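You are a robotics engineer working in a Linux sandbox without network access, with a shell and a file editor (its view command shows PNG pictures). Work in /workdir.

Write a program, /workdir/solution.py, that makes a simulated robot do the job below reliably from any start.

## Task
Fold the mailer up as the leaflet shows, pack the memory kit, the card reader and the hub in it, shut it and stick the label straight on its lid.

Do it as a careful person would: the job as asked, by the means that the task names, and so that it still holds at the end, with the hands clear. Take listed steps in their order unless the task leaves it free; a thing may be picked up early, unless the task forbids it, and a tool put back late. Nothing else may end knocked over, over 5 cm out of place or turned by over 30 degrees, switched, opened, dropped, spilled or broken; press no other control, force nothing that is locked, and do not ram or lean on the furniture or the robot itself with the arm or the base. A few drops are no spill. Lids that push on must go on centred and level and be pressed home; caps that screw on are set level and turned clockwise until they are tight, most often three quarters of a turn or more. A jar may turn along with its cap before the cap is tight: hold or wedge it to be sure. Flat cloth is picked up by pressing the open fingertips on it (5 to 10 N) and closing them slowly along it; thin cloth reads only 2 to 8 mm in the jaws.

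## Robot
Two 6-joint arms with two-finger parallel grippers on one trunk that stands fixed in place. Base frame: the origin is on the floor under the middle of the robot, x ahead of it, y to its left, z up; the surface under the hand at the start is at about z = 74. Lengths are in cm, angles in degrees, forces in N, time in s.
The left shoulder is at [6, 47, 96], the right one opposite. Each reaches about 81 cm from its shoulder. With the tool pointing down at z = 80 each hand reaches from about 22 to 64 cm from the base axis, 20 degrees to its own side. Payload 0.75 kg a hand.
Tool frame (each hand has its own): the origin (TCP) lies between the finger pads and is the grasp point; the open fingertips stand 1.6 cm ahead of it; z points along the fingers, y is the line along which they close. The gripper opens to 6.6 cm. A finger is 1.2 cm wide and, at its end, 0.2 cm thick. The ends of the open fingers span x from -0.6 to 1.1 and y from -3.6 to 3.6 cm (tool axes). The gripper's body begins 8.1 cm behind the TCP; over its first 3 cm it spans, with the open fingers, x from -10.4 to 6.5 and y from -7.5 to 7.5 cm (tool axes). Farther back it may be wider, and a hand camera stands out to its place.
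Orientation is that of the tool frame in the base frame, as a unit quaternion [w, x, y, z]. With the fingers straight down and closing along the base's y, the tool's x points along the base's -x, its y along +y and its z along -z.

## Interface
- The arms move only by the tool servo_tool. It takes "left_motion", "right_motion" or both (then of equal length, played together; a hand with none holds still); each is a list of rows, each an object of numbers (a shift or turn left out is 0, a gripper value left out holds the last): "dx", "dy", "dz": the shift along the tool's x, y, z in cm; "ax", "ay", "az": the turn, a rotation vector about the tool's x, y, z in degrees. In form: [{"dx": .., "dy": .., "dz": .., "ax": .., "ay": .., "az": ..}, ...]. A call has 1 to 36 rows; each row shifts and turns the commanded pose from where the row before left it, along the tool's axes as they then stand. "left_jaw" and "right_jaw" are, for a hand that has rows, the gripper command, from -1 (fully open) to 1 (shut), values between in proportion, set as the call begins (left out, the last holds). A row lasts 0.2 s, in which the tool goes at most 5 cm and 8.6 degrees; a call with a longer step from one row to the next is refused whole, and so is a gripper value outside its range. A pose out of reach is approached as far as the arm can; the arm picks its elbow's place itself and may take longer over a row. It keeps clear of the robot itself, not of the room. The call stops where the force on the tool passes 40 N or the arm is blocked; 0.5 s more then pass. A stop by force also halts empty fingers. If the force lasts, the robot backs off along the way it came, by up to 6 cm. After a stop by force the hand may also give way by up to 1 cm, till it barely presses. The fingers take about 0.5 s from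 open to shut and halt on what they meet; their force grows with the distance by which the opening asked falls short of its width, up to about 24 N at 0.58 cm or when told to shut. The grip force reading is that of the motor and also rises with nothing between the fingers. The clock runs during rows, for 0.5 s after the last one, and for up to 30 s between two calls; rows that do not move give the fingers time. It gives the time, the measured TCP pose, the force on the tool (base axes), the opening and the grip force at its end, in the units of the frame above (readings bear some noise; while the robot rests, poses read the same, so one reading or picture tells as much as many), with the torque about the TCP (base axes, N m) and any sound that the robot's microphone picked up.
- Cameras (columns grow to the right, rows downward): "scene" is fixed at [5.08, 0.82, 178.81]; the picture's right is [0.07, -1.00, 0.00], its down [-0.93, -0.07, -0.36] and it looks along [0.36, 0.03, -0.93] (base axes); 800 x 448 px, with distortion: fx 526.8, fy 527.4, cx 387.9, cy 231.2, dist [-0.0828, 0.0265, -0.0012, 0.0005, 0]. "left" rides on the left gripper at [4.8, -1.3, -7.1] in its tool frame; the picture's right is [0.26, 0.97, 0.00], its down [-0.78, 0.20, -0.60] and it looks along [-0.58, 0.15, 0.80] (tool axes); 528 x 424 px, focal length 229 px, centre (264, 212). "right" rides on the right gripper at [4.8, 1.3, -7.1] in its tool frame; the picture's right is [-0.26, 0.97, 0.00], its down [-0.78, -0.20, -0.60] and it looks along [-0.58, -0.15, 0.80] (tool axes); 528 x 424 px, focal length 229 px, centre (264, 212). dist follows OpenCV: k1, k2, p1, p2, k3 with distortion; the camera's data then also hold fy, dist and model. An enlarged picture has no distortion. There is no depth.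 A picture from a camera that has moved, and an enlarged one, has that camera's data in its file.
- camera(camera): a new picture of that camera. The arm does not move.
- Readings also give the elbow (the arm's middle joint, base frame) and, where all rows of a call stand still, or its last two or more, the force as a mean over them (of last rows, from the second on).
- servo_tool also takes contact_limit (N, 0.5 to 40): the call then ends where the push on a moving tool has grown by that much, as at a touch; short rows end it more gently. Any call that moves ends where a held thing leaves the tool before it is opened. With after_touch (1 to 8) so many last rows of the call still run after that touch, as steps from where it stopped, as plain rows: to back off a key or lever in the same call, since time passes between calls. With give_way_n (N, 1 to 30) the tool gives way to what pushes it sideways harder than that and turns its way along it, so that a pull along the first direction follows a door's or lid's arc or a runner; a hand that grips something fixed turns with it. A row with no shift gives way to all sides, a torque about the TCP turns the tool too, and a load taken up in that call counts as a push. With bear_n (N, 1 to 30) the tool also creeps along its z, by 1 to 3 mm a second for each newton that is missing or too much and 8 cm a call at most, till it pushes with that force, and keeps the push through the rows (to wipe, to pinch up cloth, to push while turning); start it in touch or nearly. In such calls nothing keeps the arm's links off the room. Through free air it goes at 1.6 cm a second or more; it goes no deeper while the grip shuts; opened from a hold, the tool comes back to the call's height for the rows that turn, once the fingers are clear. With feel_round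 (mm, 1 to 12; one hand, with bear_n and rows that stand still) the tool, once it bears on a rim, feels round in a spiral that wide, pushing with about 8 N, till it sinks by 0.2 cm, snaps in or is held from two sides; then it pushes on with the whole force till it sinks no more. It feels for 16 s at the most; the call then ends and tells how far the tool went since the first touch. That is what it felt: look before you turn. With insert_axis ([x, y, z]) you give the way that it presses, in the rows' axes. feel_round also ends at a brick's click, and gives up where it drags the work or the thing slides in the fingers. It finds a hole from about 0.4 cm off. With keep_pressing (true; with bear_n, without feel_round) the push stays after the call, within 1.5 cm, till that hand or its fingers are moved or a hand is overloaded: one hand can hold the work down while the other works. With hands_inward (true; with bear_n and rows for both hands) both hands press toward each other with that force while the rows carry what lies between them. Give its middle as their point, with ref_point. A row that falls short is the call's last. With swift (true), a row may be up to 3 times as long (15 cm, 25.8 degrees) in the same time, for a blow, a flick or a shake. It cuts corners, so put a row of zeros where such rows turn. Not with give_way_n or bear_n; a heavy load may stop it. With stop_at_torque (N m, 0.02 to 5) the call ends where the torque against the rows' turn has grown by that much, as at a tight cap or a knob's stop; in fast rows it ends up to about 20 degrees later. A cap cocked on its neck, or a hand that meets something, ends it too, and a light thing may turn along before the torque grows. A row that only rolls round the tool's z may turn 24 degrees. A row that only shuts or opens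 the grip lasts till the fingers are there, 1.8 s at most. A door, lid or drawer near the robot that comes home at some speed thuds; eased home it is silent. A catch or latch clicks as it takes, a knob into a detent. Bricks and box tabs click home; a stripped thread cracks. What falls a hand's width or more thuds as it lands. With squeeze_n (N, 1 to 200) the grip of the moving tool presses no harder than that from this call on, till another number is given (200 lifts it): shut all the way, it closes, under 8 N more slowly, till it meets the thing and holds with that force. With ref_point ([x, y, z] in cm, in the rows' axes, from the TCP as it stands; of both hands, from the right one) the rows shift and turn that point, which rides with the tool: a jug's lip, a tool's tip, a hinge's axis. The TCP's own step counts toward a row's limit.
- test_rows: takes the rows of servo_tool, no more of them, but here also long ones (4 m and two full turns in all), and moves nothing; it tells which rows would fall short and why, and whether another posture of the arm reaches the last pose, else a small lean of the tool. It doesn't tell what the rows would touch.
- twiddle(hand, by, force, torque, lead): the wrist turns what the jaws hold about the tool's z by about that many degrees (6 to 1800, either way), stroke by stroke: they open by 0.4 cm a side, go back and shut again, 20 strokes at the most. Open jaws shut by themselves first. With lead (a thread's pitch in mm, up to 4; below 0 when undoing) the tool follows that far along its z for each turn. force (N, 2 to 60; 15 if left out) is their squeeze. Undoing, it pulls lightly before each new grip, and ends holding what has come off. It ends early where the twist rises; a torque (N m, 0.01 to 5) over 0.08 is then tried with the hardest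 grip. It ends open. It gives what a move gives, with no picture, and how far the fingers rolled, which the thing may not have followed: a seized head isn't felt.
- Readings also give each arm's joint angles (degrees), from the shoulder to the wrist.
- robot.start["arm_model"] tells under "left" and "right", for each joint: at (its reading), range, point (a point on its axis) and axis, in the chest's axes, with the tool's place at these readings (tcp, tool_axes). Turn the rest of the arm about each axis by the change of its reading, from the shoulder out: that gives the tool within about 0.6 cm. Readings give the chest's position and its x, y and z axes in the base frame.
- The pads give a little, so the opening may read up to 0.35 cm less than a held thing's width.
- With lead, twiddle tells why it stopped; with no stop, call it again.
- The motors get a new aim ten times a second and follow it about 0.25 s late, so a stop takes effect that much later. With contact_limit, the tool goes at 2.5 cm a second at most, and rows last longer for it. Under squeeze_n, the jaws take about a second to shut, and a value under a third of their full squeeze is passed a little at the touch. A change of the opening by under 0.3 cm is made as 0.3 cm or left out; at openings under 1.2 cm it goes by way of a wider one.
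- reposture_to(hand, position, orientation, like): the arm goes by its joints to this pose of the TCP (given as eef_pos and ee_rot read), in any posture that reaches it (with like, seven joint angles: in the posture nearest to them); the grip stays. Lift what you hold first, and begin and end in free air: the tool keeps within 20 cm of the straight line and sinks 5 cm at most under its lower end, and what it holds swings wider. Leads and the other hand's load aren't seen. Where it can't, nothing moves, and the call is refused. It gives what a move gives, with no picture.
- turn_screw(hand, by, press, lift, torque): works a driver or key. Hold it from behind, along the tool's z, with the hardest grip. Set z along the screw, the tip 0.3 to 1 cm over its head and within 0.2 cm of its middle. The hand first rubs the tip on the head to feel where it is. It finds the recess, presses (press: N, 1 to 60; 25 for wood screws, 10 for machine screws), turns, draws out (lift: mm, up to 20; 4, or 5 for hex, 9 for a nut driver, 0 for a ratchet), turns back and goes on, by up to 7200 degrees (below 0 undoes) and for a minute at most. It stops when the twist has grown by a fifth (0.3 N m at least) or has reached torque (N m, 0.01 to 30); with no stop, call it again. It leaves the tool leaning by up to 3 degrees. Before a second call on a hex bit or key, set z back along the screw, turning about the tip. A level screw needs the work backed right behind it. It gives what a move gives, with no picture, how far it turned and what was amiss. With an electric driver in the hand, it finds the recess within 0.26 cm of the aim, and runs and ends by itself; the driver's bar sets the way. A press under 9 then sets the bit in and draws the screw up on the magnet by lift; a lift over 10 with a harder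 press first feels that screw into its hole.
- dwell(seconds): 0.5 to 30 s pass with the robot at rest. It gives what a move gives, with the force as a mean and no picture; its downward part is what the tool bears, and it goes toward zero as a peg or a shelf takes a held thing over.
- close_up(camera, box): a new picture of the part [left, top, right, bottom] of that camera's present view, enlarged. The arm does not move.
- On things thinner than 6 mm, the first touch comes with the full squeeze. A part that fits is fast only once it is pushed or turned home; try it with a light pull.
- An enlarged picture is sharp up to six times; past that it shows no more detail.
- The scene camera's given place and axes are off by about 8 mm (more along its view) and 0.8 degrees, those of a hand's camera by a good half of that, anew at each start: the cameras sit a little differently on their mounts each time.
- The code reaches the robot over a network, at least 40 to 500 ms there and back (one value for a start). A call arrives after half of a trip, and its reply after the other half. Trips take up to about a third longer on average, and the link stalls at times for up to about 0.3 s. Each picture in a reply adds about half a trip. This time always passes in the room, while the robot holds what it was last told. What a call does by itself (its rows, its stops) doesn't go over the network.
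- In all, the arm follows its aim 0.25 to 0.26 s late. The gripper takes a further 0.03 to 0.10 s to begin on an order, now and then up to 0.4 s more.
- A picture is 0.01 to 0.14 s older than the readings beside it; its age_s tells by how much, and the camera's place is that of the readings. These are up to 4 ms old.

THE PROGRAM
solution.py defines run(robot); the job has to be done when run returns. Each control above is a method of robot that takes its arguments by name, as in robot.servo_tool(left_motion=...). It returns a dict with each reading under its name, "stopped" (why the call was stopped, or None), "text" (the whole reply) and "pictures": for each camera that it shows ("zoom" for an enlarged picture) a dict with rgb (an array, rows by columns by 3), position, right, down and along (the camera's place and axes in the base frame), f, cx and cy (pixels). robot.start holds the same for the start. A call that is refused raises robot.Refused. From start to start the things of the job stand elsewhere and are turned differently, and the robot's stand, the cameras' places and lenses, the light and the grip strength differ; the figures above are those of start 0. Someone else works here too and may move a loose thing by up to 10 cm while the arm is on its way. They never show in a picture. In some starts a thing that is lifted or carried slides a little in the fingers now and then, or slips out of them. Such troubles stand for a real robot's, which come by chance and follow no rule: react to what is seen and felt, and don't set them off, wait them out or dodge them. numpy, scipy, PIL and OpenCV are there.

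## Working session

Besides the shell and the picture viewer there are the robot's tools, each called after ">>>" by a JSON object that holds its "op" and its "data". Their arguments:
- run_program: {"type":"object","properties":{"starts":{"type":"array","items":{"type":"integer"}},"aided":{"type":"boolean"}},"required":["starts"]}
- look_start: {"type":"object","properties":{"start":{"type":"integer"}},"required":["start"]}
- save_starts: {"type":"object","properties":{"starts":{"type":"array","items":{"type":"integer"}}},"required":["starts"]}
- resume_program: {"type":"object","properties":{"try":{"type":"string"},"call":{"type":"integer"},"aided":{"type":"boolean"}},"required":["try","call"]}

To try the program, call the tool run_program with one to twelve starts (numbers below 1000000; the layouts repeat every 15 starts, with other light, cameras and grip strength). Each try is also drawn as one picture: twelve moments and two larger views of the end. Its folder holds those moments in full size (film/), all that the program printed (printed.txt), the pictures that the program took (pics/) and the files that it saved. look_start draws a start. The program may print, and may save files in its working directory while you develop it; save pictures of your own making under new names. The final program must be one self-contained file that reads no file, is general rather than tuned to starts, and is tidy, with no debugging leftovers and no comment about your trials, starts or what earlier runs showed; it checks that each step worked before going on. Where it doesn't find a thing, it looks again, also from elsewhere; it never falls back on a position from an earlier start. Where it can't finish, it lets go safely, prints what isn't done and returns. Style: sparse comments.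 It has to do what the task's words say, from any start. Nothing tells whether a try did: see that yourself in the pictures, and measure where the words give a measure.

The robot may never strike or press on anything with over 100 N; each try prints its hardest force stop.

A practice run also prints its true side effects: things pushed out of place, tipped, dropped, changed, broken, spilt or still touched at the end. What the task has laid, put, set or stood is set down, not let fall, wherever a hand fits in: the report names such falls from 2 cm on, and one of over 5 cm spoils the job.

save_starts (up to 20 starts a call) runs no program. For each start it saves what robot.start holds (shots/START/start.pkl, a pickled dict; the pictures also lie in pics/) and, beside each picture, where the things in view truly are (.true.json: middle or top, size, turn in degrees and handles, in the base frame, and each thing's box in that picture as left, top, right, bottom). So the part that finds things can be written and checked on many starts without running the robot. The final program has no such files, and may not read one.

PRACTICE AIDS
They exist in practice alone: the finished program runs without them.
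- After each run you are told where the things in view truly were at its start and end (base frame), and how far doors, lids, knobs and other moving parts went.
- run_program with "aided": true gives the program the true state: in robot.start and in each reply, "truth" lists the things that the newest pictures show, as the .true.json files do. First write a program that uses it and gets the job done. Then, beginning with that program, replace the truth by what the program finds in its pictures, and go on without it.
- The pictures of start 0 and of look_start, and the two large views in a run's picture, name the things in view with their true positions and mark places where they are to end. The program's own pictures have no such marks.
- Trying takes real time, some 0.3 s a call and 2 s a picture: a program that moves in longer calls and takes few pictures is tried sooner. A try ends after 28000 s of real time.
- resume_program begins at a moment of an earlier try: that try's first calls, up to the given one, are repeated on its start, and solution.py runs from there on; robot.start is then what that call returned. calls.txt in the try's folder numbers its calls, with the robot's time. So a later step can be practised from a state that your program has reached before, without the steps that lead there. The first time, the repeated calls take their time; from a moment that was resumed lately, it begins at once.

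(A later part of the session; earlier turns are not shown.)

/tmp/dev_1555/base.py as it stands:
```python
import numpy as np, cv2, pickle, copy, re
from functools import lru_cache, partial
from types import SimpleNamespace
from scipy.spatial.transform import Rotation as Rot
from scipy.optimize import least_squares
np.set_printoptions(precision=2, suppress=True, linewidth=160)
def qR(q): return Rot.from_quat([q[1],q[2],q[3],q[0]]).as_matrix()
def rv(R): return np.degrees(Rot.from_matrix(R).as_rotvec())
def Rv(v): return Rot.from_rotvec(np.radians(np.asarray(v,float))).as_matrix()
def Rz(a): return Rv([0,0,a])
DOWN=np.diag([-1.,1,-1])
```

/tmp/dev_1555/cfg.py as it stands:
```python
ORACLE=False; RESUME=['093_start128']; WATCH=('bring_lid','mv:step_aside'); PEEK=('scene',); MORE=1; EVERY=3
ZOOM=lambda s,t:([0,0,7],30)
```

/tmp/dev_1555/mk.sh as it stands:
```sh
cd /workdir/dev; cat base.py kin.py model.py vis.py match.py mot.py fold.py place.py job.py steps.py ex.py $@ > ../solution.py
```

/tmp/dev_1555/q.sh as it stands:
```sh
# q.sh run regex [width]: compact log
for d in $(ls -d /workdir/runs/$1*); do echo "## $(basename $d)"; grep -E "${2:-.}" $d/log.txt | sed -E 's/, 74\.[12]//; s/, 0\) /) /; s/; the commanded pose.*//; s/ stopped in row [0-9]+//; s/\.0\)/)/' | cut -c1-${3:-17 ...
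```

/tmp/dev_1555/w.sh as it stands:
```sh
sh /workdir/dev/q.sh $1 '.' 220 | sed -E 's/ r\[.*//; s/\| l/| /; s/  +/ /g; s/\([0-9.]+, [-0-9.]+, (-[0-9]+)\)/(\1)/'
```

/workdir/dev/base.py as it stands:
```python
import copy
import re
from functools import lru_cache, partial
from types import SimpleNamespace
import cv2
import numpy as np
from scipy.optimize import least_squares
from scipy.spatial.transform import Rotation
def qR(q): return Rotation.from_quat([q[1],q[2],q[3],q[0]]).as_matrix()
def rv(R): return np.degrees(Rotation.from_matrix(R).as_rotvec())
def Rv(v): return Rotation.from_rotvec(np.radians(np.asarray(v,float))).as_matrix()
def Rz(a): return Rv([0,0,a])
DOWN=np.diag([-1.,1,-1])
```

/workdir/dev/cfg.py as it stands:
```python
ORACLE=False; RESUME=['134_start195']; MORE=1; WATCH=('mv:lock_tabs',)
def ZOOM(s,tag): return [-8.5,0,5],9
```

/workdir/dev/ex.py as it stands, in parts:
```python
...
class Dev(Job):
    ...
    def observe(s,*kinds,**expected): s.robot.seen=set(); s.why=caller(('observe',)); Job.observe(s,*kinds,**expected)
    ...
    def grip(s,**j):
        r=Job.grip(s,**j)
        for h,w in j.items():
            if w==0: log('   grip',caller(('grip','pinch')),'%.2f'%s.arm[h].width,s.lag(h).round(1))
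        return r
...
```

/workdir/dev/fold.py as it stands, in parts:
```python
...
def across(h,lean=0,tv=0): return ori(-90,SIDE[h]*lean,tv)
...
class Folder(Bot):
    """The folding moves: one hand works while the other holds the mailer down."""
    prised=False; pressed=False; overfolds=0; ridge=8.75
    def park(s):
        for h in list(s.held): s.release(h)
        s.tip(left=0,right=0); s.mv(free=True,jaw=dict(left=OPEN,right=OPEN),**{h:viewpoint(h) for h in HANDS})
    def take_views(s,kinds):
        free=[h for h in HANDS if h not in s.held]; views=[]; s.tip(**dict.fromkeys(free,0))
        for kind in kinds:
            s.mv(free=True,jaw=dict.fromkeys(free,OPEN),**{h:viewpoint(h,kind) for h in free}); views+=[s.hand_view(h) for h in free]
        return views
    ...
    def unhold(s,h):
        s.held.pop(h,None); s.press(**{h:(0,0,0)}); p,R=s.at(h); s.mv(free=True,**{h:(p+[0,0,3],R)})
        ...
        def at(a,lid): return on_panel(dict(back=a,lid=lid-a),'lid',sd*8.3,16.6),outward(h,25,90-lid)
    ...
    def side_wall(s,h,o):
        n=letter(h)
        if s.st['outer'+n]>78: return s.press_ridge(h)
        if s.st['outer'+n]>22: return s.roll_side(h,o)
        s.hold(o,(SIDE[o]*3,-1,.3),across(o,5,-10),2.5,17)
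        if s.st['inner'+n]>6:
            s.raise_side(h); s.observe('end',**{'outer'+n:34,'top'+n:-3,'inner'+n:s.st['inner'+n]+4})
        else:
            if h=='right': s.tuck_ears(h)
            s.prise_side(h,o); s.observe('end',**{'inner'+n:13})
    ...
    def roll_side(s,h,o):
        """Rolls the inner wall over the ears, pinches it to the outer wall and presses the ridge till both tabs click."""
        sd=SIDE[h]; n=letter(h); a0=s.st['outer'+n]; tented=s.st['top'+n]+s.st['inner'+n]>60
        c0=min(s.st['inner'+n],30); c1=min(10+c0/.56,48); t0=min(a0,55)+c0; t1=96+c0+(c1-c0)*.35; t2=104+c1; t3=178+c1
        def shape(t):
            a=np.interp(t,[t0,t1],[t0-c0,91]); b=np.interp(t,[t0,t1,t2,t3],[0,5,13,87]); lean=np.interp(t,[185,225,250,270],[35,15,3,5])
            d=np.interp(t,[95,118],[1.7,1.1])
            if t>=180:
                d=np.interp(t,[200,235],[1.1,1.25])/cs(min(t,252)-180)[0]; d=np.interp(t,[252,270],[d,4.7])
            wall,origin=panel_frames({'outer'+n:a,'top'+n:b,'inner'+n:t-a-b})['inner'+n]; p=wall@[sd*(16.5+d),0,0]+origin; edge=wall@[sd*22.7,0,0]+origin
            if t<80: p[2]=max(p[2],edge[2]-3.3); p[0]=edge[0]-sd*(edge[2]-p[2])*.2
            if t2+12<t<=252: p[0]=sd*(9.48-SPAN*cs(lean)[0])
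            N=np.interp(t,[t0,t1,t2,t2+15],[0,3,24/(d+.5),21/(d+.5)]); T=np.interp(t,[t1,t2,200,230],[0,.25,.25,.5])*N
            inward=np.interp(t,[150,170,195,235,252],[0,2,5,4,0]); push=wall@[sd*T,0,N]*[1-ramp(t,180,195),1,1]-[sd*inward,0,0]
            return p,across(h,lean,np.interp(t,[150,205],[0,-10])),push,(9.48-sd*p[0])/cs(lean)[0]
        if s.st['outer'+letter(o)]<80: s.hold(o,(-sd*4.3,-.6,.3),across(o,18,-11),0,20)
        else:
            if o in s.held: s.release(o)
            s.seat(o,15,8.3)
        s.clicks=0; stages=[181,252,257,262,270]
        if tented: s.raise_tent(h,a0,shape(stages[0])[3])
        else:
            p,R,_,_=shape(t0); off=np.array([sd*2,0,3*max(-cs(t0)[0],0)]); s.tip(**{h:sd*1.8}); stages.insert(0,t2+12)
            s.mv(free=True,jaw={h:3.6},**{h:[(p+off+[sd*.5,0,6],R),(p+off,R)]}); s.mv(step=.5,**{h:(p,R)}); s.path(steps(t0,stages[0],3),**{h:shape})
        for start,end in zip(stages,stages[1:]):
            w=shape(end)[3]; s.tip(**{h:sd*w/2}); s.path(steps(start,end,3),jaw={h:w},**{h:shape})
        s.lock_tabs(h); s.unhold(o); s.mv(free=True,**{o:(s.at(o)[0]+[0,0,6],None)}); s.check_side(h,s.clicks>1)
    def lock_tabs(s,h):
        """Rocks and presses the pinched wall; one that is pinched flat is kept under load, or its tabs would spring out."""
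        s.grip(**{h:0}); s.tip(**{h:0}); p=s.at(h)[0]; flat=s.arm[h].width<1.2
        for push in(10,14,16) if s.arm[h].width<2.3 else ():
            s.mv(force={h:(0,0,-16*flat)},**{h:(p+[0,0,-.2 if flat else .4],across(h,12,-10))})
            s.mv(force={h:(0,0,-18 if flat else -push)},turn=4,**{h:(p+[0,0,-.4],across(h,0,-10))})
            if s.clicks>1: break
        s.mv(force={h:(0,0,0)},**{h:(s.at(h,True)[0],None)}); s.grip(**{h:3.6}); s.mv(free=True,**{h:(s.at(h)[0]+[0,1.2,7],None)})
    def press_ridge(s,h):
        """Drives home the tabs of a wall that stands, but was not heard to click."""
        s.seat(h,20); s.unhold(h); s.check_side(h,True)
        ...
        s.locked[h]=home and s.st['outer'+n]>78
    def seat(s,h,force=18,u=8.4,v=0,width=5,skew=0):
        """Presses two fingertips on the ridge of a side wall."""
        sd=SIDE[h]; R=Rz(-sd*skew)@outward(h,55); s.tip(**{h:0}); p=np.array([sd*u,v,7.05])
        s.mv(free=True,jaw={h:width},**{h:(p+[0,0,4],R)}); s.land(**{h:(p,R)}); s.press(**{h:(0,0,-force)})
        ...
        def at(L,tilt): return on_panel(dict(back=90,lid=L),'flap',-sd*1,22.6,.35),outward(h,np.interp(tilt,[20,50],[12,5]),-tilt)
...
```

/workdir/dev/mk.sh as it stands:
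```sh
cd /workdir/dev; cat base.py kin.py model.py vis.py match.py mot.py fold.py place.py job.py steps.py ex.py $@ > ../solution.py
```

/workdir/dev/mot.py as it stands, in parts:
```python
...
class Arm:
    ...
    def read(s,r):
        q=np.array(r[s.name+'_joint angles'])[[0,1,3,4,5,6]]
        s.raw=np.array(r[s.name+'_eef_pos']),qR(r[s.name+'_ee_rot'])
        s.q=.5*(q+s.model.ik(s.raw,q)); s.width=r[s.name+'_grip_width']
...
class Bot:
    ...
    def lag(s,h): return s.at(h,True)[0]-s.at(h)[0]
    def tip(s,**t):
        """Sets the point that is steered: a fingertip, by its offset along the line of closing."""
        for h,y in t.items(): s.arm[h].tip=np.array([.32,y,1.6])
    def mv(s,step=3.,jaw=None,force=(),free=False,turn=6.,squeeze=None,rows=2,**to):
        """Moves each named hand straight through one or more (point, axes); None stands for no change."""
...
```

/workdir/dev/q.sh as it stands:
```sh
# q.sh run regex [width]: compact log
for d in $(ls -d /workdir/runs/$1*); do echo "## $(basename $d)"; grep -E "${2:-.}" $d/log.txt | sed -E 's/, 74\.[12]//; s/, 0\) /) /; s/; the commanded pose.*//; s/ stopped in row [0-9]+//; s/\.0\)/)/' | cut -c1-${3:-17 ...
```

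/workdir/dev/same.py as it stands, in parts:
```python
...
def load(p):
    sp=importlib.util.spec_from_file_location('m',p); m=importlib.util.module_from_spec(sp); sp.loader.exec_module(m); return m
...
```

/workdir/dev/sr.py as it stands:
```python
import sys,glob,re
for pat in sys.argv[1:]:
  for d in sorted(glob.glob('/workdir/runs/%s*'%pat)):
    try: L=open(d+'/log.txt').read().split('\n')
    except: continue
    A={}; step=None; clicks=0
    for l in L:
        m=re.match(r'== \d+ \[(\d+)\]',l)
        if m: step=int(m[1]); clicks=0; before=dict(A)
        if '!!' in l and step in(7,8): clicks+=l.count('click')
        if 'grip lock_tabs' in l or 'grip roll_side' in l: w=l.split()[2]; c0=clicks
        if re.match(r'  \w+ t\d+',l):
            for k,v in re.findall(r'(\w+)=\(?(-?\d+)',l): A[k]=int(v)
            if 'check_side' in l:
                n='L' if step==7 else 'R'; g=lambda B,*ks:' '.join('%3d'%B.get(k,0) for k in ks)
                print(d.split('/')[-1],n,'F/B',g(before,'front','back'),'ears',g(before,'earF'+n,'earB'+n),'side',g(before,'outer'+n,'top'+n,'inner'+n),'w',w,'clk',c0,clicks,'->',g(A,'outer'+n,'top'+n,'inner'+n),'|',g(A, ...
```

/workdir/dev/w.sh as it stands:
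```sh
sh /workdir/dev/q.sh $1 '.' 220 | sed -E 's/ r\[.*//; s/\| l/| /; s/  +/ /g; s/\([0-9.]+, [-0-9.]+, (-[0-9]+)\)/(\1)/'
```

>>> {"op": "resume_program", "data": {"try": "runs/134_start195", "call": 332, "aided": true}}

```text
start 195: the program ran to its end; ended at 641 s after 49 calls; force stops 2, the hardest at 51 N; side effects: none; picture: runs/135_start195/film.png
truly, at the start (base frame, cm): mailer middle [33.1, 8.8, 74.1], turned -71.0 degrees; memory kit middle [41.6, 40.1, 75.2], turned 67.0 degrees; mailer inside top [33.4, 8.9, 74.3], turned -71.0 degrees; card reader middle [48.6, 37.1, 75.2], turned 67.0 degrees; hub middle [55.6, 34.1, 75.2], turned 67.0 degrees; label middle [46.3, -39.5, 81.5], turned -59.0 degrees; mailer left wall top middle [27.9, 24.1, 74.1], turned to 0.0 degrees (shut 90.0, open 0.0); mailer left back ear middle [37.5, 22.3, 74.1], turned to 0.0 degrees (shut 90.0, open 0.0); mailer left outer wall middle [29.0, 20.8, 74.1], turned to -0.0 degrees (shut 90.0, open 0.0); mailer left inner wall middle [26.8, 27.5, 74.1], turned to 0.0 degrees (shut 90.0, open 0.0); mailer right front ear middle [28.6, -4.7, 74.1], turned to -0.0 degrees (shut 90.0, open 0.0); mailer left lid wing middle [45.9, 24.3, 74.1], turned to 0.0 degrees (shut 90.0, open 0.0); mailer right outer wall middle [37.1, -3.1, 74.1], turned to -0.0 degrees (shut 90.0, open 0.0); mailer left front ear middle [21.4, 16.9, 74.1], turned to -0.0 degrees (shut 90.0, open 0.0); mailer front wall middle [24.9, 6.1, 74.1], turned to 0.0 degrees (shut 90.0, open 0.0); mailer right wall top middle [38.2, -6.5, 74.1], turned to 0.0 degrees (shut 90.0, open 0.0)
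truly, at the end (base frame, cm): mailer middle [37.6, 0.6, 74.1], turned -91.0 degrees; memory kit middle [41.6, 40.1, 75.2], turned 67.0 degrees; mailer inside top [38.0, 0.6, 74.3], turned -91.0 degrees; card reader middle [48.6, 37.1, 75.2], turned 67.0 degrees; hub middle [55.6, 34.1, 75.2], turned 67.0 degrees; label middle [46.3, -39.5, 81.5], turned -59.0 degrees; mailer left wall top middle [37.8, 9.6, 80.7], turned to 81.8 degrees (shut 90.0, open 0.0); mailer right lid wing middle [46.1, -10.2, 84.9], turned to -0.7 degrees (shut 90.0, open 0.0); mailer left lid wing middle [46.6, 11.0, 84.9], turned to 0.1 degrees (shut 90.0, open 0.0); mailer right front ear middle [34.2, -8.5, 77.3], turned to 85.4 degrees (shut 90.0, open 0.0); mailer left outer wall middle [37.8, 10.0, 77.4], turned to 89.6 degrees (shut 90.0, open 0.0); mailer left front ear middle [34.7, 9.7, 77.4], turned to 89.5 degrees (shut 90.0, open 0.0); mailer left inner wall middle [37.8, 9.2, 77.6], turned to 97.5 degrees (shut 90.0, open 0.0); mailer right back ear middle [40.5, -8.5, 77.4], turned to 88.6 degrees (shut 90.0, open 0.0); mailer right wall top middle [37.2, -15.6, 74.2], turned to 0.1 degrees (shut 90.0, open 0.0); mailer right inner wall middle [37.1, -19.1, 74.2], turned to -0.0 degrees (shut 90.0, open 0.0)
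truly, parts that move: mailer left wall top turns from 90 (shut) to 0 (open) degrees: 0 at the start, -0.5 to 99.3 on the way, 81.8 at the end; mailer left back ear turns from 90 (shut) to 0 (open) degrees: 0 at the start, -43.5 to 163.9 on the way, 89.5 at the end; mailer left outer wall turns from 90 (shut) to 0 (open) degrees: -0 at the start, -0 to 90.4 on the way, 89.6 at the end; mailer left inner wall turns from 90 (shut) to 0 (open) degrees: 0 at the start, 0 to 108.3 on the way, 97.5 at the end; mailer right front ear turns from 90 (shut) to 0 (open) degrees: -0 at the start, -25.7 to 172 on the way, 85.4 at the end; mailer left lid wing turns from 90 (shut) to 0 (open) degrees: 0 at the start, 0 to 0.1 on the way, 0.1 at the end; mailer right outer wall turns from 90 (shut) to 0 (open) degrees: -0 at the start, -0 to 0.4 on the way, 0 at the end; mailer left front ear turns from 90 (shut) to 0 (open) degrees: -0 at the start, -25.7 to 168.6 on the way, 89.5 at the end
```

```bash
cd /workdir/dev; sh w.sh 135
```

```text
## 135_start195
resume 134_start195 12 0.7
== 12 [7] locking the left side wall call 332 t551
 . lock_tabs (-91) earFR=86 outerL=89 topL=84 innerL=83 | [-7.8 -0.3 2.7][ 0.6 -0.3 0.7][5 0 6]
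 grip lock_tabs 1.79 [ 0.6 -0.3 0.7]
 . lock_tabs (-91) topL=71 innerL=104 | [-8.6 -0.3 2.7][ 0.4 -0.3 0.4][7 2 0]
 lock w1.33 [-8.6 -0.3 2.7] [ 0.4 -0.3 0.4] [7 2 0]
 . lock_tabs (-91) topL=73 innerL=107 | [-8.8 -0.2 2.5][ 0.2 -0.2 1. ][-12 -9 25]
 lock w0.82 [-8.8 -0.2 2.5] [ 0.2 -0.2 1. ] [-12 -9 25]
 . lock_tabs (-91) topL=71 | [-8.6 -0.2 2.5][ 0.4 -0.2 0.1][11 6 0]
 lock w1.36 [-8.6 -0.2 2.5] [ 0.4 -0.2 0.1] [11 6 0]
 !! 357 lock_tabs heard: click, click
 . lock_tabs (-91) topL=81 innerL=99 | [-8.8 -0.2 2.4][ 0.1 -0.2 0.8][-12 -10 27]
 lock w0.82 [-8.8 -0.2 2.4] [ 0.1 -0.2 0.8] [-12 -10 27]
 . lock_tabs (-91) | [-8.8 -0.2 2.3][-0. -0. -0.][-3 -1 -7]
 lock w0.82 [-8.8 -0.2 2.3] [-0. -0. -0.] [-3 -1 -7]
 . lock_tabs (-91) | [-8.7 -0.2 2.4][ 0.1 -0.1 0. ][-1 1 -3]
 . lock_tabs (-91) | [-8.9 0.9 9.1][-0.1 -0.2 -0.3][ 0 0 -5]
 check_side t636 (-91) d(0.2 -0.3 -0.9) front=(88) back=(88) outerL=90 topL=82(88) innerL=98(89) earFL=90 earBL=90
STUCK more
```

```bash
cd /workdir/dev; python - <<'E'
s=open('fold.py').read()
old=s[s.index("        s.grip(**{h:0}); s.tip(**{h:0}); p=s.at(h)[0]; flat="):s.index("        s.mv(force={h:(0,0,0)},**{h:(s.at(h,True)[0],None)}); s.grip(**{h:3.6})")]
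new="""        s.grip(**{h:0}); s.tip(**{h:0}); p=s.at(h)[0]+[0,0,s.lag(h)[2]]; flat=s.arm[h].width<1.2
        for push in(14,16,18,18,20) if s.arm[h].width<2.3 else ():
            s.mv(force={h:(0,0,-16*flat)},**{h:(p,across(h,12,-10))}); s.mv(force={h:(0,0,-16*flat)},turn=4,**{h:(p,across(h,3,-10))})
            s.mv(force={h:(0,0,-push)},turn=3,**{h:(p-[0,0,.7],across(h,-6,-10))})
            if s.clicks>1: break
"""
s=s.replace(old,new); open('fold.py','w').write(s)
E
sh mk.sh cfg.py
```

```text
(no output)
```

>>> {"op": "resume_program", "data": {"try": "runs/134_start195", "call": 332, "aided": true}}

```text
start 195: the program ran to its end; ended at 638 s after 46 calls; force stops 0; side effects: none; picture: runs/136_start195/film.png
truly, at the start (base frame, cm): mailer middle [33.1, 8.8, 74.1], turned -71.0 degrees; memory kit middle [41.6, 40.1, 75.2], turned 67.0 degrees; mailer inside top [33.4, 8.9, 74.3], turned -71.0 degrees; card reader middle [48.6, 37.1, 75.2], turned 67.0 degrees; hub middle [55.6, 34.1, 75.2], turned 67.0 degrees; label middle [46.3, -39.5, 81.5], turned -59.0 degrees; mailer left wall top middle [27.9, 24.1, 74.1], turned to 0.0 degrees (shut 90.0, open 0.0); mailer left back ear middle [37.5, 22.3, 74.1], turned to 0.0 degrees (shut 90.0, open 0.0); mailer left outer wall middle [29.0, 20.8, 74.1], turned to -0.0 degrees (shut 90.0, open 0.0); mailer left inner wall middle [26.8, 27.5, 74.1], turned to 0.0 degrees (shut 90.0, open 0.0); mailer right front ear middle [28.6, -4.7, 74.1], turned to -0.0 degrees (shut 90.0, open 0.0); mailer left lid wing middle [45.9, 24.3, 74.1], turned to 0.0 degrees (shut 90.0, open 0.0); mailer right outer wall middle [37.1, -3.1, 74.1], turned to -0.0 degrees (shut 90.0,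 open 0.0); mailer left front ear middle [21.4, 16.9, 74.1], turned to -0.0 degrees (shut 90.0, open 0.0); mailer front wall middle [24.9, 6.1, 74.1], turned to 0.0 degrees (shut 90.0, open 0.0); mailer right wall top middle [38.2, -6.5, 74.1], turned to 0.0 degrees (shut 90.0, open 0.0)
truly, at the end (base frame, cm): mailer middle [37.7, 0.8, 74.1], turned -91.0 degrees; memory kit middle [41.6, 40.1, 75.2], turned 67.0 degrees; mailer inside top [38.1, 0.8, 74.3], turned -91.0 degrees; card reader middle [48.6, 37.1, 75.2], turned 67.0 degrees; hub middle [55.6, 34.1, 75.2], turned 67.0 degrees; label middle [46.3, -39.5, 81.5], turned -59.0 degrees; mailer left wall top middle [37.8, 9.8, 80.7], turned to 80.6 degrees (shut 90.0, open 0.0); mailer left lid wing middle [46.6, 11.3, 84.9], turned to 0.1 degrees (shut 90.0, open 0.0); mailer right lid wing middle [46.3, -9.9, 84.9], turned to -0.7 degrees (shut 90.0, open 0.0); mailer right front ear middle [34.4, -8.5, 77.4], turned to 82.0 degrees (shut 90.0, open 0.0); mailer left outer wall middle [37.8, 10.2, 77.4], turned to 89.6 degrees (shut 90.0, open 0.0); mailer left front ear middle [34.7, 9.9, 77.4], turned to 89.5 degrees (shut 90.0, open 0.0); mailer left inner wall middle [37.8, 9.5, 77.6], turned to 98.7 degrees (shut 90.0, open 0.0); mailer right back ear middle [40.7, -8.3, 77.3], turned to 88.6 degrees (shut 90.0, open 0.0); mailer right wall top middle [37.4, -15.4, 74.2], turned to 0.1 degrees (shut 90.0, open 0.0); mailer left back ear middle [40.9, 9.8, 77.3], turned to 89.5 degrees (shut 90.0, open 0.0)
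truly, parts that move: mailer left wall top turns from 90 (shut) to 0 (open) degrees: 0 at the start, 0 to 99.4 on the way, 80.6 at the end; mailer left back ear turns from 90 (shut) to 0 (open) degrees: 0 at the start, 0 to 90.2 on the way, 89.5 at the end; mailer left outer wall turns from 90 (shut) to 0 (open) degrees: -0 at the start, -0 to 90.4 on the way, 89.6 at the end; mailer left inner wall turns from 90 (shut) to 0 (open) degrees: 0 at the start, 0 to 106.6 on the way, 98.7 at the end; mailer right front ear turns from 90 (shut) to 0 (open) degrees: -0 at the start, -0 to 92.1 on the way, 82 at the end; mailer left lid wing turns from 90 (shut) to 0 (open) degrees: 0 at the start, 0 to 0.1 on the way, 0.1 at the end; mailer right outer wall turns from 90 (shut) to 0 (open) degrees: -0 at the start, -0 to 0.3 on the way, 0.3 at the end; mailer left front ear turns from 90 (shut) to 0 (open) degrees: -0 at the start, -0 to 91.4 on the way, 89.5 at the end
```

```bash
cd /workdir/dev; sh w.sh 136
```

```text
## 136_start195
resume 134_start195 12 0.7
== 12 [7] locking the left side wall call 332 t551
 !! 345 roll_side (left hand): the held thing left the tool
 !! 347 roll_side (left hand): the held thing left the tool
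 . lock_tabs (-91) earFR=82 outerL=89 topL=88 innerL=78 | [-7.9 0.2 3.5][0.5 0.2 1.5][2 0 8]
 grip lock_tabs 1.68 [0.5 0.2 1.5]
 . lock_tabs (-91) topL=74 innerL=98 | [-8.6 0.1 3.5][0.3 0.1 0. ][11 6 -9]
 lock w1.36 [-8.6 0.1 3.5] [0.3 0.1 0. ] [11 6 -9]
 . lock_tabs (-91) innerL=106 | [-8.9 -0. 3.6][ 0. -0.1 0.2][-7 -5 -2]
 lock w0.86 [-8.9 -0. 3.6] [ 0. -0.1 0.2] [-7 -5 -2]
 !! 357 lock_tabs heard: click, click
 . lock_tabs (-91) topL=81 innerL=100 | [-8.9 0. 3.6][0. 0. 0.8][-14 -11 22]
 lock w0.90 [-8.9 0. 3.6] [0. 0. 0.8] [-14 -11 22]
 . lock_tabs (-91) | [-8.9 0. 3.6][ 0. -0. 0.1][-1 1 -7]
 lock w0.90 [-8.9 0. 3.6] [ 0. -0. 0.1] [-1 1 -7]
 . lock_tabs (-91) | [-8.6 0.3 4.2][0.3 0.3 0.7][ 0 0 -4]
 . lock_tabs (-91) | [-8.6 1.3 11.1][0.3 0.1 0.5][ 1 -1 -4]
 check_side t633 (-91) d(0.2 -0.3 -0.5) front=88 back=(88) outerL=90 topL=81(94) innerL=99(92) earFL=90 earBL=90
STUCK more
```

```bash
cd /workdir/dev; python - <<'E'
s=open('fold.py').read()
a=s.index("        s.lock_tabs(h); s.unhold(o); s.mv(free=True,**{o:(s.at(o)[0]+[0,0,6],None)}); s.check_side"); b=s.index("    def seat(s,h")
new='''        s.lock_tabs(h); s.unhold(o); s.mv(free=True,**{o:(s.at(o)[0]+[0,0,6],None)}); s.park()
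        if s.repeats and s.clicks<2: s.seat(h,20,8); s.unhold(h); s.park()
        s.observe('front','side',front=88,back=86,**{'outer'+n:90,'top'+n:88,'inner'+n:92,'earF'+n:90,'earB'+n:90})
        s.locked[h]=s.st['outer'+n]>78 and (s.clicks>1 or s.repeats>1)
    def lock_tabs(s,h):
        """Rocks the pinched wall till its tabs are over their slots and presses it down; one that is flat already is kept under load."""
        s.grip(**{h:0}); s.tip(**{h:0}); p=s.at(h)[0]+[0,0,s.lag(h)[2]]; load=16*(s.arm[h].width<1.2)
        for push in(14,15,16,17,18) if s.arm[h].width<2.3 else ():
            for lean in 12,3: s.mv(force={h:(0,0,-load)},turn=5,**{h:(p,across(h,lean,-10))})
            s.mv(force={h:(0,0,-push)},turn=3,**{h:(p-[0,0,.7],across(h,-4,-10))})
            if s.clicks>1: break
        s.mv(force={h:(0,0,0)},**{h:(s.at(h,True)[0],across(h,0,-10))}); s.grip(**{h:3.6}); s.mv(free=True,**{h:(s.at(h)[0]+[0,1.2,7],None)})
'''
s=s[:a]+new+s[b:]
s=s.replace("        if s.st['outer'+n]>78: return s.press_ridge(h)\n","")
s=s.replace("        s.clicks=0; stages=[181,","        if a0>78: s.repeats+=1\n        else: s.repeats=s.clicks=0\n        stages=[181,")
s=s.replace("prised=False; pressed=False; overfolds=0; ridge=8.75","prised=False; pressed=False; overfolds=0; repeats=0; ridge=8.75")
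open('fold.py','w').write(s)
E
grep -n "press_ridge\|check_side" *.py | grep -v "^final\|^e[0-9]\|^cfg"; sed -i "s/if 'check_side' in l:/if 'check_side' in l or l.startswith('  roll_side'):/" sr.py
cat > cfg.py <<'E'
ORACLE=False; RESUME=['134_start195']; MORE=2
E
sh mk.sh cfg.py
```

```text
fmt.py:26: 'Folder.roll_side':dict(n='key'),'Folder.check_side':dict(n='end'),'Folder.fold_wing':dict(n='panel',L0='lid0',W='stages'),'Folder.fold_flap':dict(L='lid',L0='lid0'),'Folder.shut':dict(L0='lid0'),'Folder.press_lid':dict(L='lid',L0='lid0'),
sr.py:14:            if 'check_side' in l:
```

>>> {"op": "resume_program", "data": {"try": "runs/134_start195", "call": 377, "aided": true}}

```text
start 195: the program ran to its end; ended at 744 s after 64 calls; force stops 0; side effects: post mailer is still touched; picture: runs/137_start195/film.png
truly, at the start (base frame, cm): mailer middle [33.1, 8.8, 74.1], turned -71.0 degrees; memory kit middle [41.6, 40.1, 75.2], turned 67.0 degrees; mailer inside top [33.4, 8.9, 74.3], turned -71.0 degrees; card reader middle [48.6, 37.1, 75.2], turned 67.0 degrees; hub middle [55.6, 34.1, 75.2], turned 67.0 degrees; label middle [46.3, -39.5, 81.5], turned -59.0 degrees; mailer left wall top middle [27.9, 24.1, 74.1], turned to 0.0 degrees (shut 90.0, open 0.0); mailer left back ear middle [37.5, 22.3, 74.1], turned to 0.0 degrees (shut 90.0, open 0.0); mailer left outer wall middle [29.0, 20.8, 74.1], turned to -0.0 degrees (shut 90.0, open 0.0); mailer left inner wall middle [26.8, 27.5, 74.1], turned to 0.0 degrees (shut 90.0, open 0.0); mailer right front ear middle [28.6, -4.7, 74.1], turned to -0.0 degrees (shut 90.0, open 0.0); mailer left lid wing middle [45.9, 24.3, 74.1], turned to 0.0 degrees (shut 90.0, open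 0.0); mailer right outer wall middle [37.1, -3.1, 74.1], turned to -0.0 degrees (shut 90.0, open 0.0); mailer left front ear middle [21.4, 16.9, 74.1], turned to -0.0 degrees (shut 90.0, open 0.0); mailer front wall middle [24.9, 6.1, 74.1], turned to 0.0 degrees (shut 90.0, open 0.0); mailer right wall top middle [38.2, -6.5, 74.1], turned to 0.0 degrees (shut 90.0, open 0.0)
truly, at the end (base frame, cm): mailer middle [37.7, 0.9, 74.1], turned -91.0 degrees; memory kit middle [41.6, 40.1, 75.2], turned 67.0 degrees; mailer inside top [38.1, 0.9, 74.3], turned -91.0 degrees; card reader middle [48.6, 37.1, 75.2], turned 67.0 degrees; hub middle [55.6, 34.1, 75.2], turned 67.0 degrees; label middle [46.3, -39.5, 81.5], turned -59.0 degrees; mailer front wall middle [32.2, 1.0, 77.4], turned to 88.0 degrees (shut 90.0, open 0.0); mailer left inner wall middle [37.9, 9.5, 77.6], turned to 99.2 degrees (shut 90.0, open 0.0); mailer left outer wall middle [37.9, 10.2, 77.4], turned to 89.6 degrees (shut 90.0, open 0.0); mailer back wall middle [43.2, 0.8, 77.4], turned to 88.0 degrees (shut 90.0, open 0.0); mailer left wall top middle [37.9, 9.9, 80.7], turned to 80.0 degrees (shut 90.0, open 0.0); mailer right front ear middle [34.4, -7.9, 77.3], turned to 94.3 degrees (shut 90.0, open 0.0); mailer right back ear middle [40.6, -8.2, 77.3], turned to 89.2 degrees (shut 90.0, open 0.0); mailer lid middle [46.4, 0.7, 84.9], turned to -33.8 degrees (shut 90.0, open 0.0); mailer right inner wall middle [37.2, -18.7, 75.2], turned to 18.0 degrees (shut 90.0, open 0.0); mailer right wall top middle [37.3, -15.3, 74.2], turned to 0.3 degrees (shut 90.0, open 0.0)
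truly, parts that move: mailer left wall top turns from 90 (shut) to 0 (open) degrees: 0 at the start, 0 to 99.4 on the way, 80 at the end; mailer left back ear turns from 90 (shut) to 0 (open) degrees: 0 at the start, 0 to 91.3 on the way, 89.5 at the end; mailer left outer wall turns from 90 (shut) to 0 (open) degrees: -0 at the start, -0 to 90.4 on the way, 89.6 at the end; mailer left inner wall turns from 90 (shut) to 0 (open) degrees: 0 at the start, 0 to 115.2 on the way, 99.2 at the end; mailer right front ear turns from 90 (shut) to 0 (open) degrees: -0 at the start, -0 to 130.4 on the way, 94.3 at the end; mailer left lid wing turns from 90 (shut) to 0 (open) degrees: 0 at the start, 0 to 0.1 on the way, 0.1 at the end; mailer right outer wall turns from 90 (shut) to 0 (open) degrees: -0 at the start, -0 to 0.5 on the way, 0 at the end; mailer left front ear turns from 90 (shut) to 0 (open) degrees: -0 at the start, -0 to 91.6 on the way, 89.5 at the end
```

```bash
cd /workdir/dev; sh w.sh 137
```

```text
## 137_start195
resume 134_start195 13 2.0
== 13 [7] locking the left side wall call 377 t625
 !! 393 roll_side (left hand): the held thing left the tool
 grip lock_tabs 0.90 [-0.1 -0.2 0.2]
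 lock w1.33 [-8.9 -0.2 2.1] [ 0.1 -0.2 -0. ] [8 5 6]
 lock w0.86 [-9.1 -0.2 2.1] [-0.1 -0.2 -0.1] [-5 -5 12]
 !! 398 lock_tabs heard: click, click
 lock w0.86 [-9.1 -0.1 2. ] [-0.1 -0.1 0.5] [-14 -11 22]
 lock w0.82 [-9.1 -0.1 2. ] [ 0. 0. -0.] [ 8 6 -6]
 roll_side t697 (-92) d(0.2 -0.4 -0.2) front=88 back=(89) earFR=80(84) outerL=90 topL=80(88) innerL=99(89) earFL=90 earBL=90
== 14 [8] locking the right side wall call 415 t697
 feel right -0.01
 side_wall t741 (-91) d(0.2 -0.2 -0.9) innerR=(19) earFR=94(84) topL=80(88) innerL=99(82)
STUCK more
```

```bash
cd /workdir/dev; ls; cat cfg.py; cat mk.sh; cat fmt.py
```

```text
bak
base.py
c1.py
c2.py
c3.py
c4.py
c5.py
cfg.py
cfg_adopt.py
data.py
dbg.py
dry.py
e1.py
e10.py
e11.py
e12.py
e13.py
e14.py
e15.py
e16.py
e17.py
e18.py
e19.py
e2.py
e20.py
e21.py
e22.py
e23.py
e3.py
e4.py
e5.py
e6.py
e7.py
e8.py
e9.py
ex.py
ex_066.py
final.py
final_v1.py
fmt.py
fold.py
job.py
job_042.py
job_066.py
kin.py
l.sh
last.sh
lay.py
lay2.py
lf.sh
load.py
ls.sh
main.py
match.py
mk.sh
model.py
model_066.py
mont.py
mot.py
mot_066.py
names.py
odd.py
off.py
pk.py
place.py
plan.py
q.sh
rect.py
s.sh
same.py
sl.py
sr.py
steps.py
tplan.py
tslab.py
tv.sh
tvis.py
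v1.py
v10.py
v11.py
v12.py
v2.py
v3.py
v4.py
v5.py
v6.py
v7.py
v8.py
v9.py
vis.py
vis_066.py
vis_v1.py
w.sh
ORACLE=False; RESUME=['134_start195']; MORE=2
cd /workdir/dev; cat base.py kin.py model.py vis.py match.py mot.py fold.py place.py job.py steps.py ex.py $@ > ../solution.py
import ast,io,re,sys,tokenize,textwrap
from functools import lru_cache
W=120
HEAD='''"""Folds the mailer, packs the three items into it, shuts it and sticks the label on its lid.

Unless a frame is named, points are (u, v, z) in the mailer's frame: u runs along the front wall to the right, v from
the front wall toward the lid, z up from the table. p is a fingertip's point, R a tool's axes, F and N are forces.
Units are cm, degrees and N. Card springs back, so each crease is bent well past the angle at which it is to rest.
"""
'''
FILES=dict(base=None,kin='Kinematics',model='The shapes of the mailer and the hands',vis='Vision',match=None,mot='Motion',fold='Folding',place='Where the mailer is to lie',job='The job',steps=None,main=None)
GLOBAL=dict(qR='quat_matrix',rv='rotation_vector',Rv='rotation',Rz='turn_z',cs='cos_sin',ori='tool_axes',_half='side_panels',_rect='rectangle',_hull='tapered_box',_hand='hand_shape',Bot='Mover',BY='LED_BY',s='self',st='state',mv='move',ang='angles')
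ATTR=dict(mv='move',st='state',r='reading',c='origin',G='axes',im='image',pos0='position',R0='axes',k='scale',R='axes',q='joints',cmd='sent')
HANDY=dict(h='hand',o='other'); TRIG=dict(c='cos',n='sin')
BYFILE=dict(mot=HANDY,fold={**HANDY,'sd':'side','vs':'sense'},place=HANDY,job=HANDY,steps=HANDY)
LOCAL={'_half':dict(m='mirror',n='end',ax='axis'),'panel_frames':dict(h='hinge',par='parent',ax='axis',n='name',T='frames'),'on_panel':dict(n='name'),'_hull':dict(n='shares'),
 '_hand':dict(h='hand',o='half',cy='camera_y'),'hand_parts':dict(h='hand'),'ori':dict(az='azimuth',tu='lean_u',tv='lean_v'),'Chain.frames':dict(pts='points',axs='axes'),'Chain.ik':dict(pts='points',axs='axes'),
 'Chain.spare':dict(W='to_wrist'),'Arm.command':dict(pts='points',axs='axes'),'Arm.corrected':dict(c='chain'),'View.pixel':dict(c='pic'),'View.sample':dict(im='image'),'View.__init__':dict(im='image'),
 'card_colours':dict(v='view'),'hues':dict(v='view'),'item_colours':dict(v='view'),'label_colours':dict(v='view'),'tray_colours':dict(v='view'),'white_balance':dict(v='view'),'Slab.evidence':dict(v='view'),
 'Shape.__init__':dict(A='part',L='length',k='count',t='along',o='out'),'Shape.mask':dict(A='part'),'Shape.outline':dict(h='rows',w='cols',E='edges'),'Shape.fit':dict(state='unpack',v='view'),'Shape.search':dict(v='view',c='centre',g='grid'),
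 'Sketch.__init__':dict(k='scale'),'fit_mount':dict(proj='project',res='residual',S='outline'),'Arm.__init__':dict(v='view'),'Bot.play':dict(a='arm'),'Bot.mv':dict(segs='legs',cur='here',nxt='there'),'Bot.path':dict(A='values',fn='arcs',P='ways'),
 'Bot.at':dict(a='arm'),'Bot.tip':dict(t='offsets'),'Bot.press':dict(f='forces'),'Bot.grip':dict(j='widths'),'Bot.feel':dict(a='arm'),'Bot.hand_view':dict(a='arm',v='view',r='reply'),'Bot.scene_view':dict(v='view',P='centre'),
 'outward':dict(tv='tilt'),'across':dict(tv='tilt'),'Folder.lid_tool':dict(tv='tilt'),'Job.look_round':dict(tv='tilt'),
 'Folder.front_wall':{**TRIG,'H':'stay'},'Folder.prise_lid':TRIG,'Folder.raise_lid':TRIG,'Folder.haul_back':TRIG,'Folder.bring_lid':{**TRIG,'H':'stay','L':'lid','L0':'lid0'},'Folder.tuck_lid':{**TRIG,'H':'stay','L':'lid','L0':'lid0','f':'flap','f0':'flap0','g':'angles','A':'on_lid','T':'stages'},
 'Folder.fold_ear':dict(H='stay'),'Folder.prise_side':dict(c='cos',k='sin',n='panel'),'Folder.side_wall':dict(n='end'),'Folder.raise_side':dict(n='end',g='angles'),'Folder.raise_tent':dict(n='panel'),
 'Folder.roll_side':dict(n='key'),'Folder.check_side':dict(n='end'),'Folder.fold_wing':dict(n='panel',L0='lid0',W='stages'),'Folder.fold_flap':dict(L='lid',L0='lid0'),'Folder.shut':dict(L0='lid0'),'Folder.press_lid':dict(L='lid',L0='lid0'),
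 'Folder.lay_label':dict(Q='rubbing',c='spot'),'Job.drag':dict(sd='side'),'Job.calibrate':dict(a='arm',v='view'),'Job.observe':dict(v='view'),'Job.survey':dict(n='name'),'Job.undone':dict(k='step'),'Rehearsal.play':dict(a='arm'),'card_points':dict(T='by_name')}
def rename(node,m,where):
    names={x.id for x in ast.walk(node) if isinstance(x,ast.Name)}|{x.arg for x in ast.walk(node) if isinstance(x,ast.arg)}|{x.name for x in ast.walk(node) if isinstance(x,ast.FunctionDef) and x is not node}
    new=[m.get(n,n) for n in names]; assert len(set(new))==len(new),(where,[n for n in new if new.count(n)>1])
    for x in ast.walk(node):
        if isinstance(x,ast.Name): x.id=m.get(x.id,x.id)
        elif isinstance(x,ast.arg): x.arg=m.get(x.arg,x.arg)
        elif isinstance(x,ast.Attribute): x.attr=ATTR.get(x.attr,x.attr)
        elif isinstance(x,ast.FunctionDef): x.name=(GLOBAL if x is node else m).get(x.name,x.name)
        elif isinstance(x,ast.keyword): assert x.arg not in('tv','tu','st','h','o'),(where,x.arg)
class Defs(ast.NodeTransformer):
    def visit_Assign(s,n):
        if isinstance(n.value,ast.Lambda): return ast.fix_missing_locations(ast.FunctionDef(n.targets[0].id,n.value.args,[ast.Return(n.value.body)],[],None,None,[],lineno=0))
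        return n
def prepare(f):
    T=Defs().visit(ast.parse(open(f+'.py').read())); base={**GLOBAL,**BYFILE.get(f,{})}
    for n in T.body:
        if isinstance(n,ast.ClassDef):
            for c in n.body: key=n.name+'.'+getattr(c,'name',''); rename(c,{**base,**LOCAL.pop(key,{})},key)
            n.name=GLOBAL.get(n.name,n.name)
            for b in n.bases: b.id=GLOBAL.get(b.id,b.id)
        else: key=getattr(n,'name',''); rename(n,{**base,**LOCAL.pop(key,{})},key)
    return T
def toks(text):
    out=[]; depth=0; f=0
    for t in tokenize.generate_tokens(io.StringIO(text).readline):
        if t.type==tokenize.FSTRING_START: f+=1
        if not f and t.string.strip():
            depth-=t.string in(')',']','}'); out.append((t.string,t.start[1],t.end[1],depth)); depth+=t.string in('(','[','{')
        if t.type==tokenize.FSTRING_END: f-=1
    return out
def pairs(T):
    st=[]; out=[]
    for s,a,b,d in T:
        if s in('(','[','{'): st.append(b)
        elif s in(')',']','}'): out.append((st.pop(),a,d))
    return out
def dump(text):
    text=re.sub('^elif','if',text)
    try: return ast.dump(ast.parse(text+' pass' if text.endswith(':') else text))
    except SyntaxError: return None
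def unparen(text):
    d=dump(text)
    while d:
        for a,b,_ in pairs(toks(text)):
            if text[a-1]!='(' or a==b or re.search(r'[\w)\]]$',text[:a-1]) or re.search(r'\b(in|if|else|or|lambda[^:]*:) $',text[:a-1]) and not text[a:].startswith('not ') or text[b-1]==',' or re.match(r' (if|for)\b',text[b+1:]) and ',' in text[a:b] or text[:a-1].endswith('*'): continue
            new=text[:a-1]+text[a:b]+text[b+1:]
            if dump(new)==d: text=new; break
        else: break
    return text
LEVELS=[(',',),('for',),('if','else'),('or',),('and',),('<','>','<=','>=','==','!='),('|',),('&',),('+','-'),('*','/','@')]
def delimit(text):
    T=toks(text); top=[]; lam=loop=False; comp=False
    for s,a,b,d in T:
        if d: continue
        if s=='lambda': lam=True
        if s=='for': loop=comp=True
        if s=='in': loop=False
        if s==':' and lam: lam=False; continue
        if lam or loop and s==',': continue
        top.append(('for' if comp and s=='if' else s,a,b))
    for rank,level in enumerate(LEVELS):
        cuts=[b if s==',' else a for s,a,b in top if s in level and a and (s==',' and b<len(text) or text[a-1]==' ' and text[b:b+1]==' ')]
        if cuts: return rank,[text[i:j].strip() for i,j in zip([0]+cuts,cuts+[len(text)])]
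    return None,[text]
def best(options):
    options=[o for o in options if o]; return min(options,key=lambda o:len(o)+.3*max(len(l)-len(l.lstrip()) for l in o)/4,default=None)
def by_bracket(text,ind):
    out=[]
    for a,b,d in reversed(pairs(toks(text))):
        if d==0 and b-a>12 and ind+a<=W and ind+len(text)-b<=W and (body:=inner(text[a:b],ind+4)): out.append([' '*ind+text[:a],*body,' '*ind+text[b:]])
    return min(out,key=lambda o:len(o)+len(o[-1].strip())/25,default=None)
@lru_cache(None)
def inner(text,ind):
    if ind+len(text)<=W: return [' '*ind+text]
    rank,parts=delimit(text)
    if rank is None: return by_bracket(text,ind)
    groups=[]; fill=rank==0 and len(parts)>2 and not all(re.match(r"'\w+': .{25}|[A-Za-z_]+\(.{12}|\*.{18}",p) for p in parts) or rank>5
    for p in parts:
        if fill and groups and ind+len(groups[-1])+1+len(p)<=W: groups[-1]+=' '+p
        else: groups.append(p)
    out=[]
    for g in groups:
        lines=[' '*ind+g] if ind+len(g)<=W else by_bracket(g,ind) if delimit(g)[0] is None or g.endswith(',') or g[:3]=='for' else inner(g,ind)
        if not lines: return None
        out+=lines
    return out
def statement(text,ind):
    text=unparen(text)
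    if ind+len(text)<=W: return [' '*ind+text]
    T=toks(text); eq=[b for s,a,b,d in T if d==0 and re.fullmatch(r'[-+*]?=',s)]; m=re.match(r'(return|yield|if|elif|while|for .*? in) ',text); options=[]
    if m or eq:
        i=m.end() if m else eq[-1]+1; j=len(text)-text.endswith(':'); rank=delimit(text[i:j])[0]
        if rank is not None and (body:=inner(text[i:j],ind+4)):
            options.append([' '*ind+text[:i]+'(',*body,' '*ind+')'+text[j:]])
            if rank<5: return options[0]
    lines=best(options+[by_bracket(text,ind)])
    assert lines,text
    return lines
def block(body,ind,doc=False):
    out=[]; pad=' '*ind
    for i,n in enumerate(body):
        big=isinstance(n,(ast.FunctionDef,ast.ClassDef)); gap=['']*(1 if ind else 2)
        if i and(big or isinstance(body[i-1],(ast.FunctionDef,ast.ClassDef))): out+=gap
        if doc and i==0 and isinstance(n,ast.Expr) and isinstance(n.value,ast.Constant):
            t=n.value.value; out+=[pad+'"""'+t+'"""'] if ind+len(t)+6<=W else textwrap.wrap('"""'+t,W,initial_indent=pad,subsequent_indent=pad)+[pad+'"""']
            if doc=='class' and body[1:] and not isinstance(body[1],ast.FunctionDef): out.append('')
        elif big:
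            out+=[pad+'@'+ast.unparse(d) for d in n.decorator_list]
            out+=statement('class %s%s:'%(n.name,'(%s)'%n.bases[0].id if n.bases else '') if isinstance(n,ast.ClassDef) else 'def %s(%s):'%(n.name,ast.unparse(n.args)),ind)+block(n.body,ind+4,'class' if isinstance(n,ast.ClassDef) else True)
        elif isinstance(n,(ast.If,ast.For,ast.While)):
            word='if'
            while True:
                head='for %s in %s:'%(ast.unparse(n.target),ast.unparse(n.iter)) if isinstance(n,ast.For) else '%s %s:'%(word if isinstance(n,ast.If) else 'while',ast.unparse(n.test))
                out+=statement(head,ind)+block(n.body,ind+4)
                if isinstance(n,ast.If) and len(n.orelse)==1 and isinstance(n.orelse[0],ast.If): n=n.orelse[0]; word='elif'
                else: break
            if n.orelse: out+=[pad+'else:']+block(n.orelse,ind+4)
        elif isinstance(n,ast.Try):
            out+=[pad+'try:']+block(n.body,ind+4)
            for x in n.handlers: out+=[pad+'except %s%s:'%(ast.unparse(x.type),' as '+x.name if x.name else '')]+block(x.body,ind+4)
        else: out+=statement(ast.unparse(n),ind)
    return out
trees={f:prepare(f) for f in FILES}; assert not LOCAL,LOCAL; text=HEAD
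for f,title in FILES.items():
    first=trees[f].body[0]; text+=('\n' if f=='base' else '\n\n')+('# %s\n\n'%title+'\n'*isinstance(first,(ast.FunctionDef,ast.ClassDef)) if title else '')+'\n'.join(block(trees[f].body,0))+'\n'
text=text.replace('import SimpleNamespace\n','import SimpleNamespace\n\n')
strip=lambda T:re.sub(r'(\\n)?\s+','',ast.dump(T))
assert strip(ast.Module(ast.parse(text).body[1:],[]))==strip(ast.Module([n for T in trees.values() for n in T.body],[]))
open('final.py','w').write(text); print(text.count('\n'),'lines',len(text),'chars')
```

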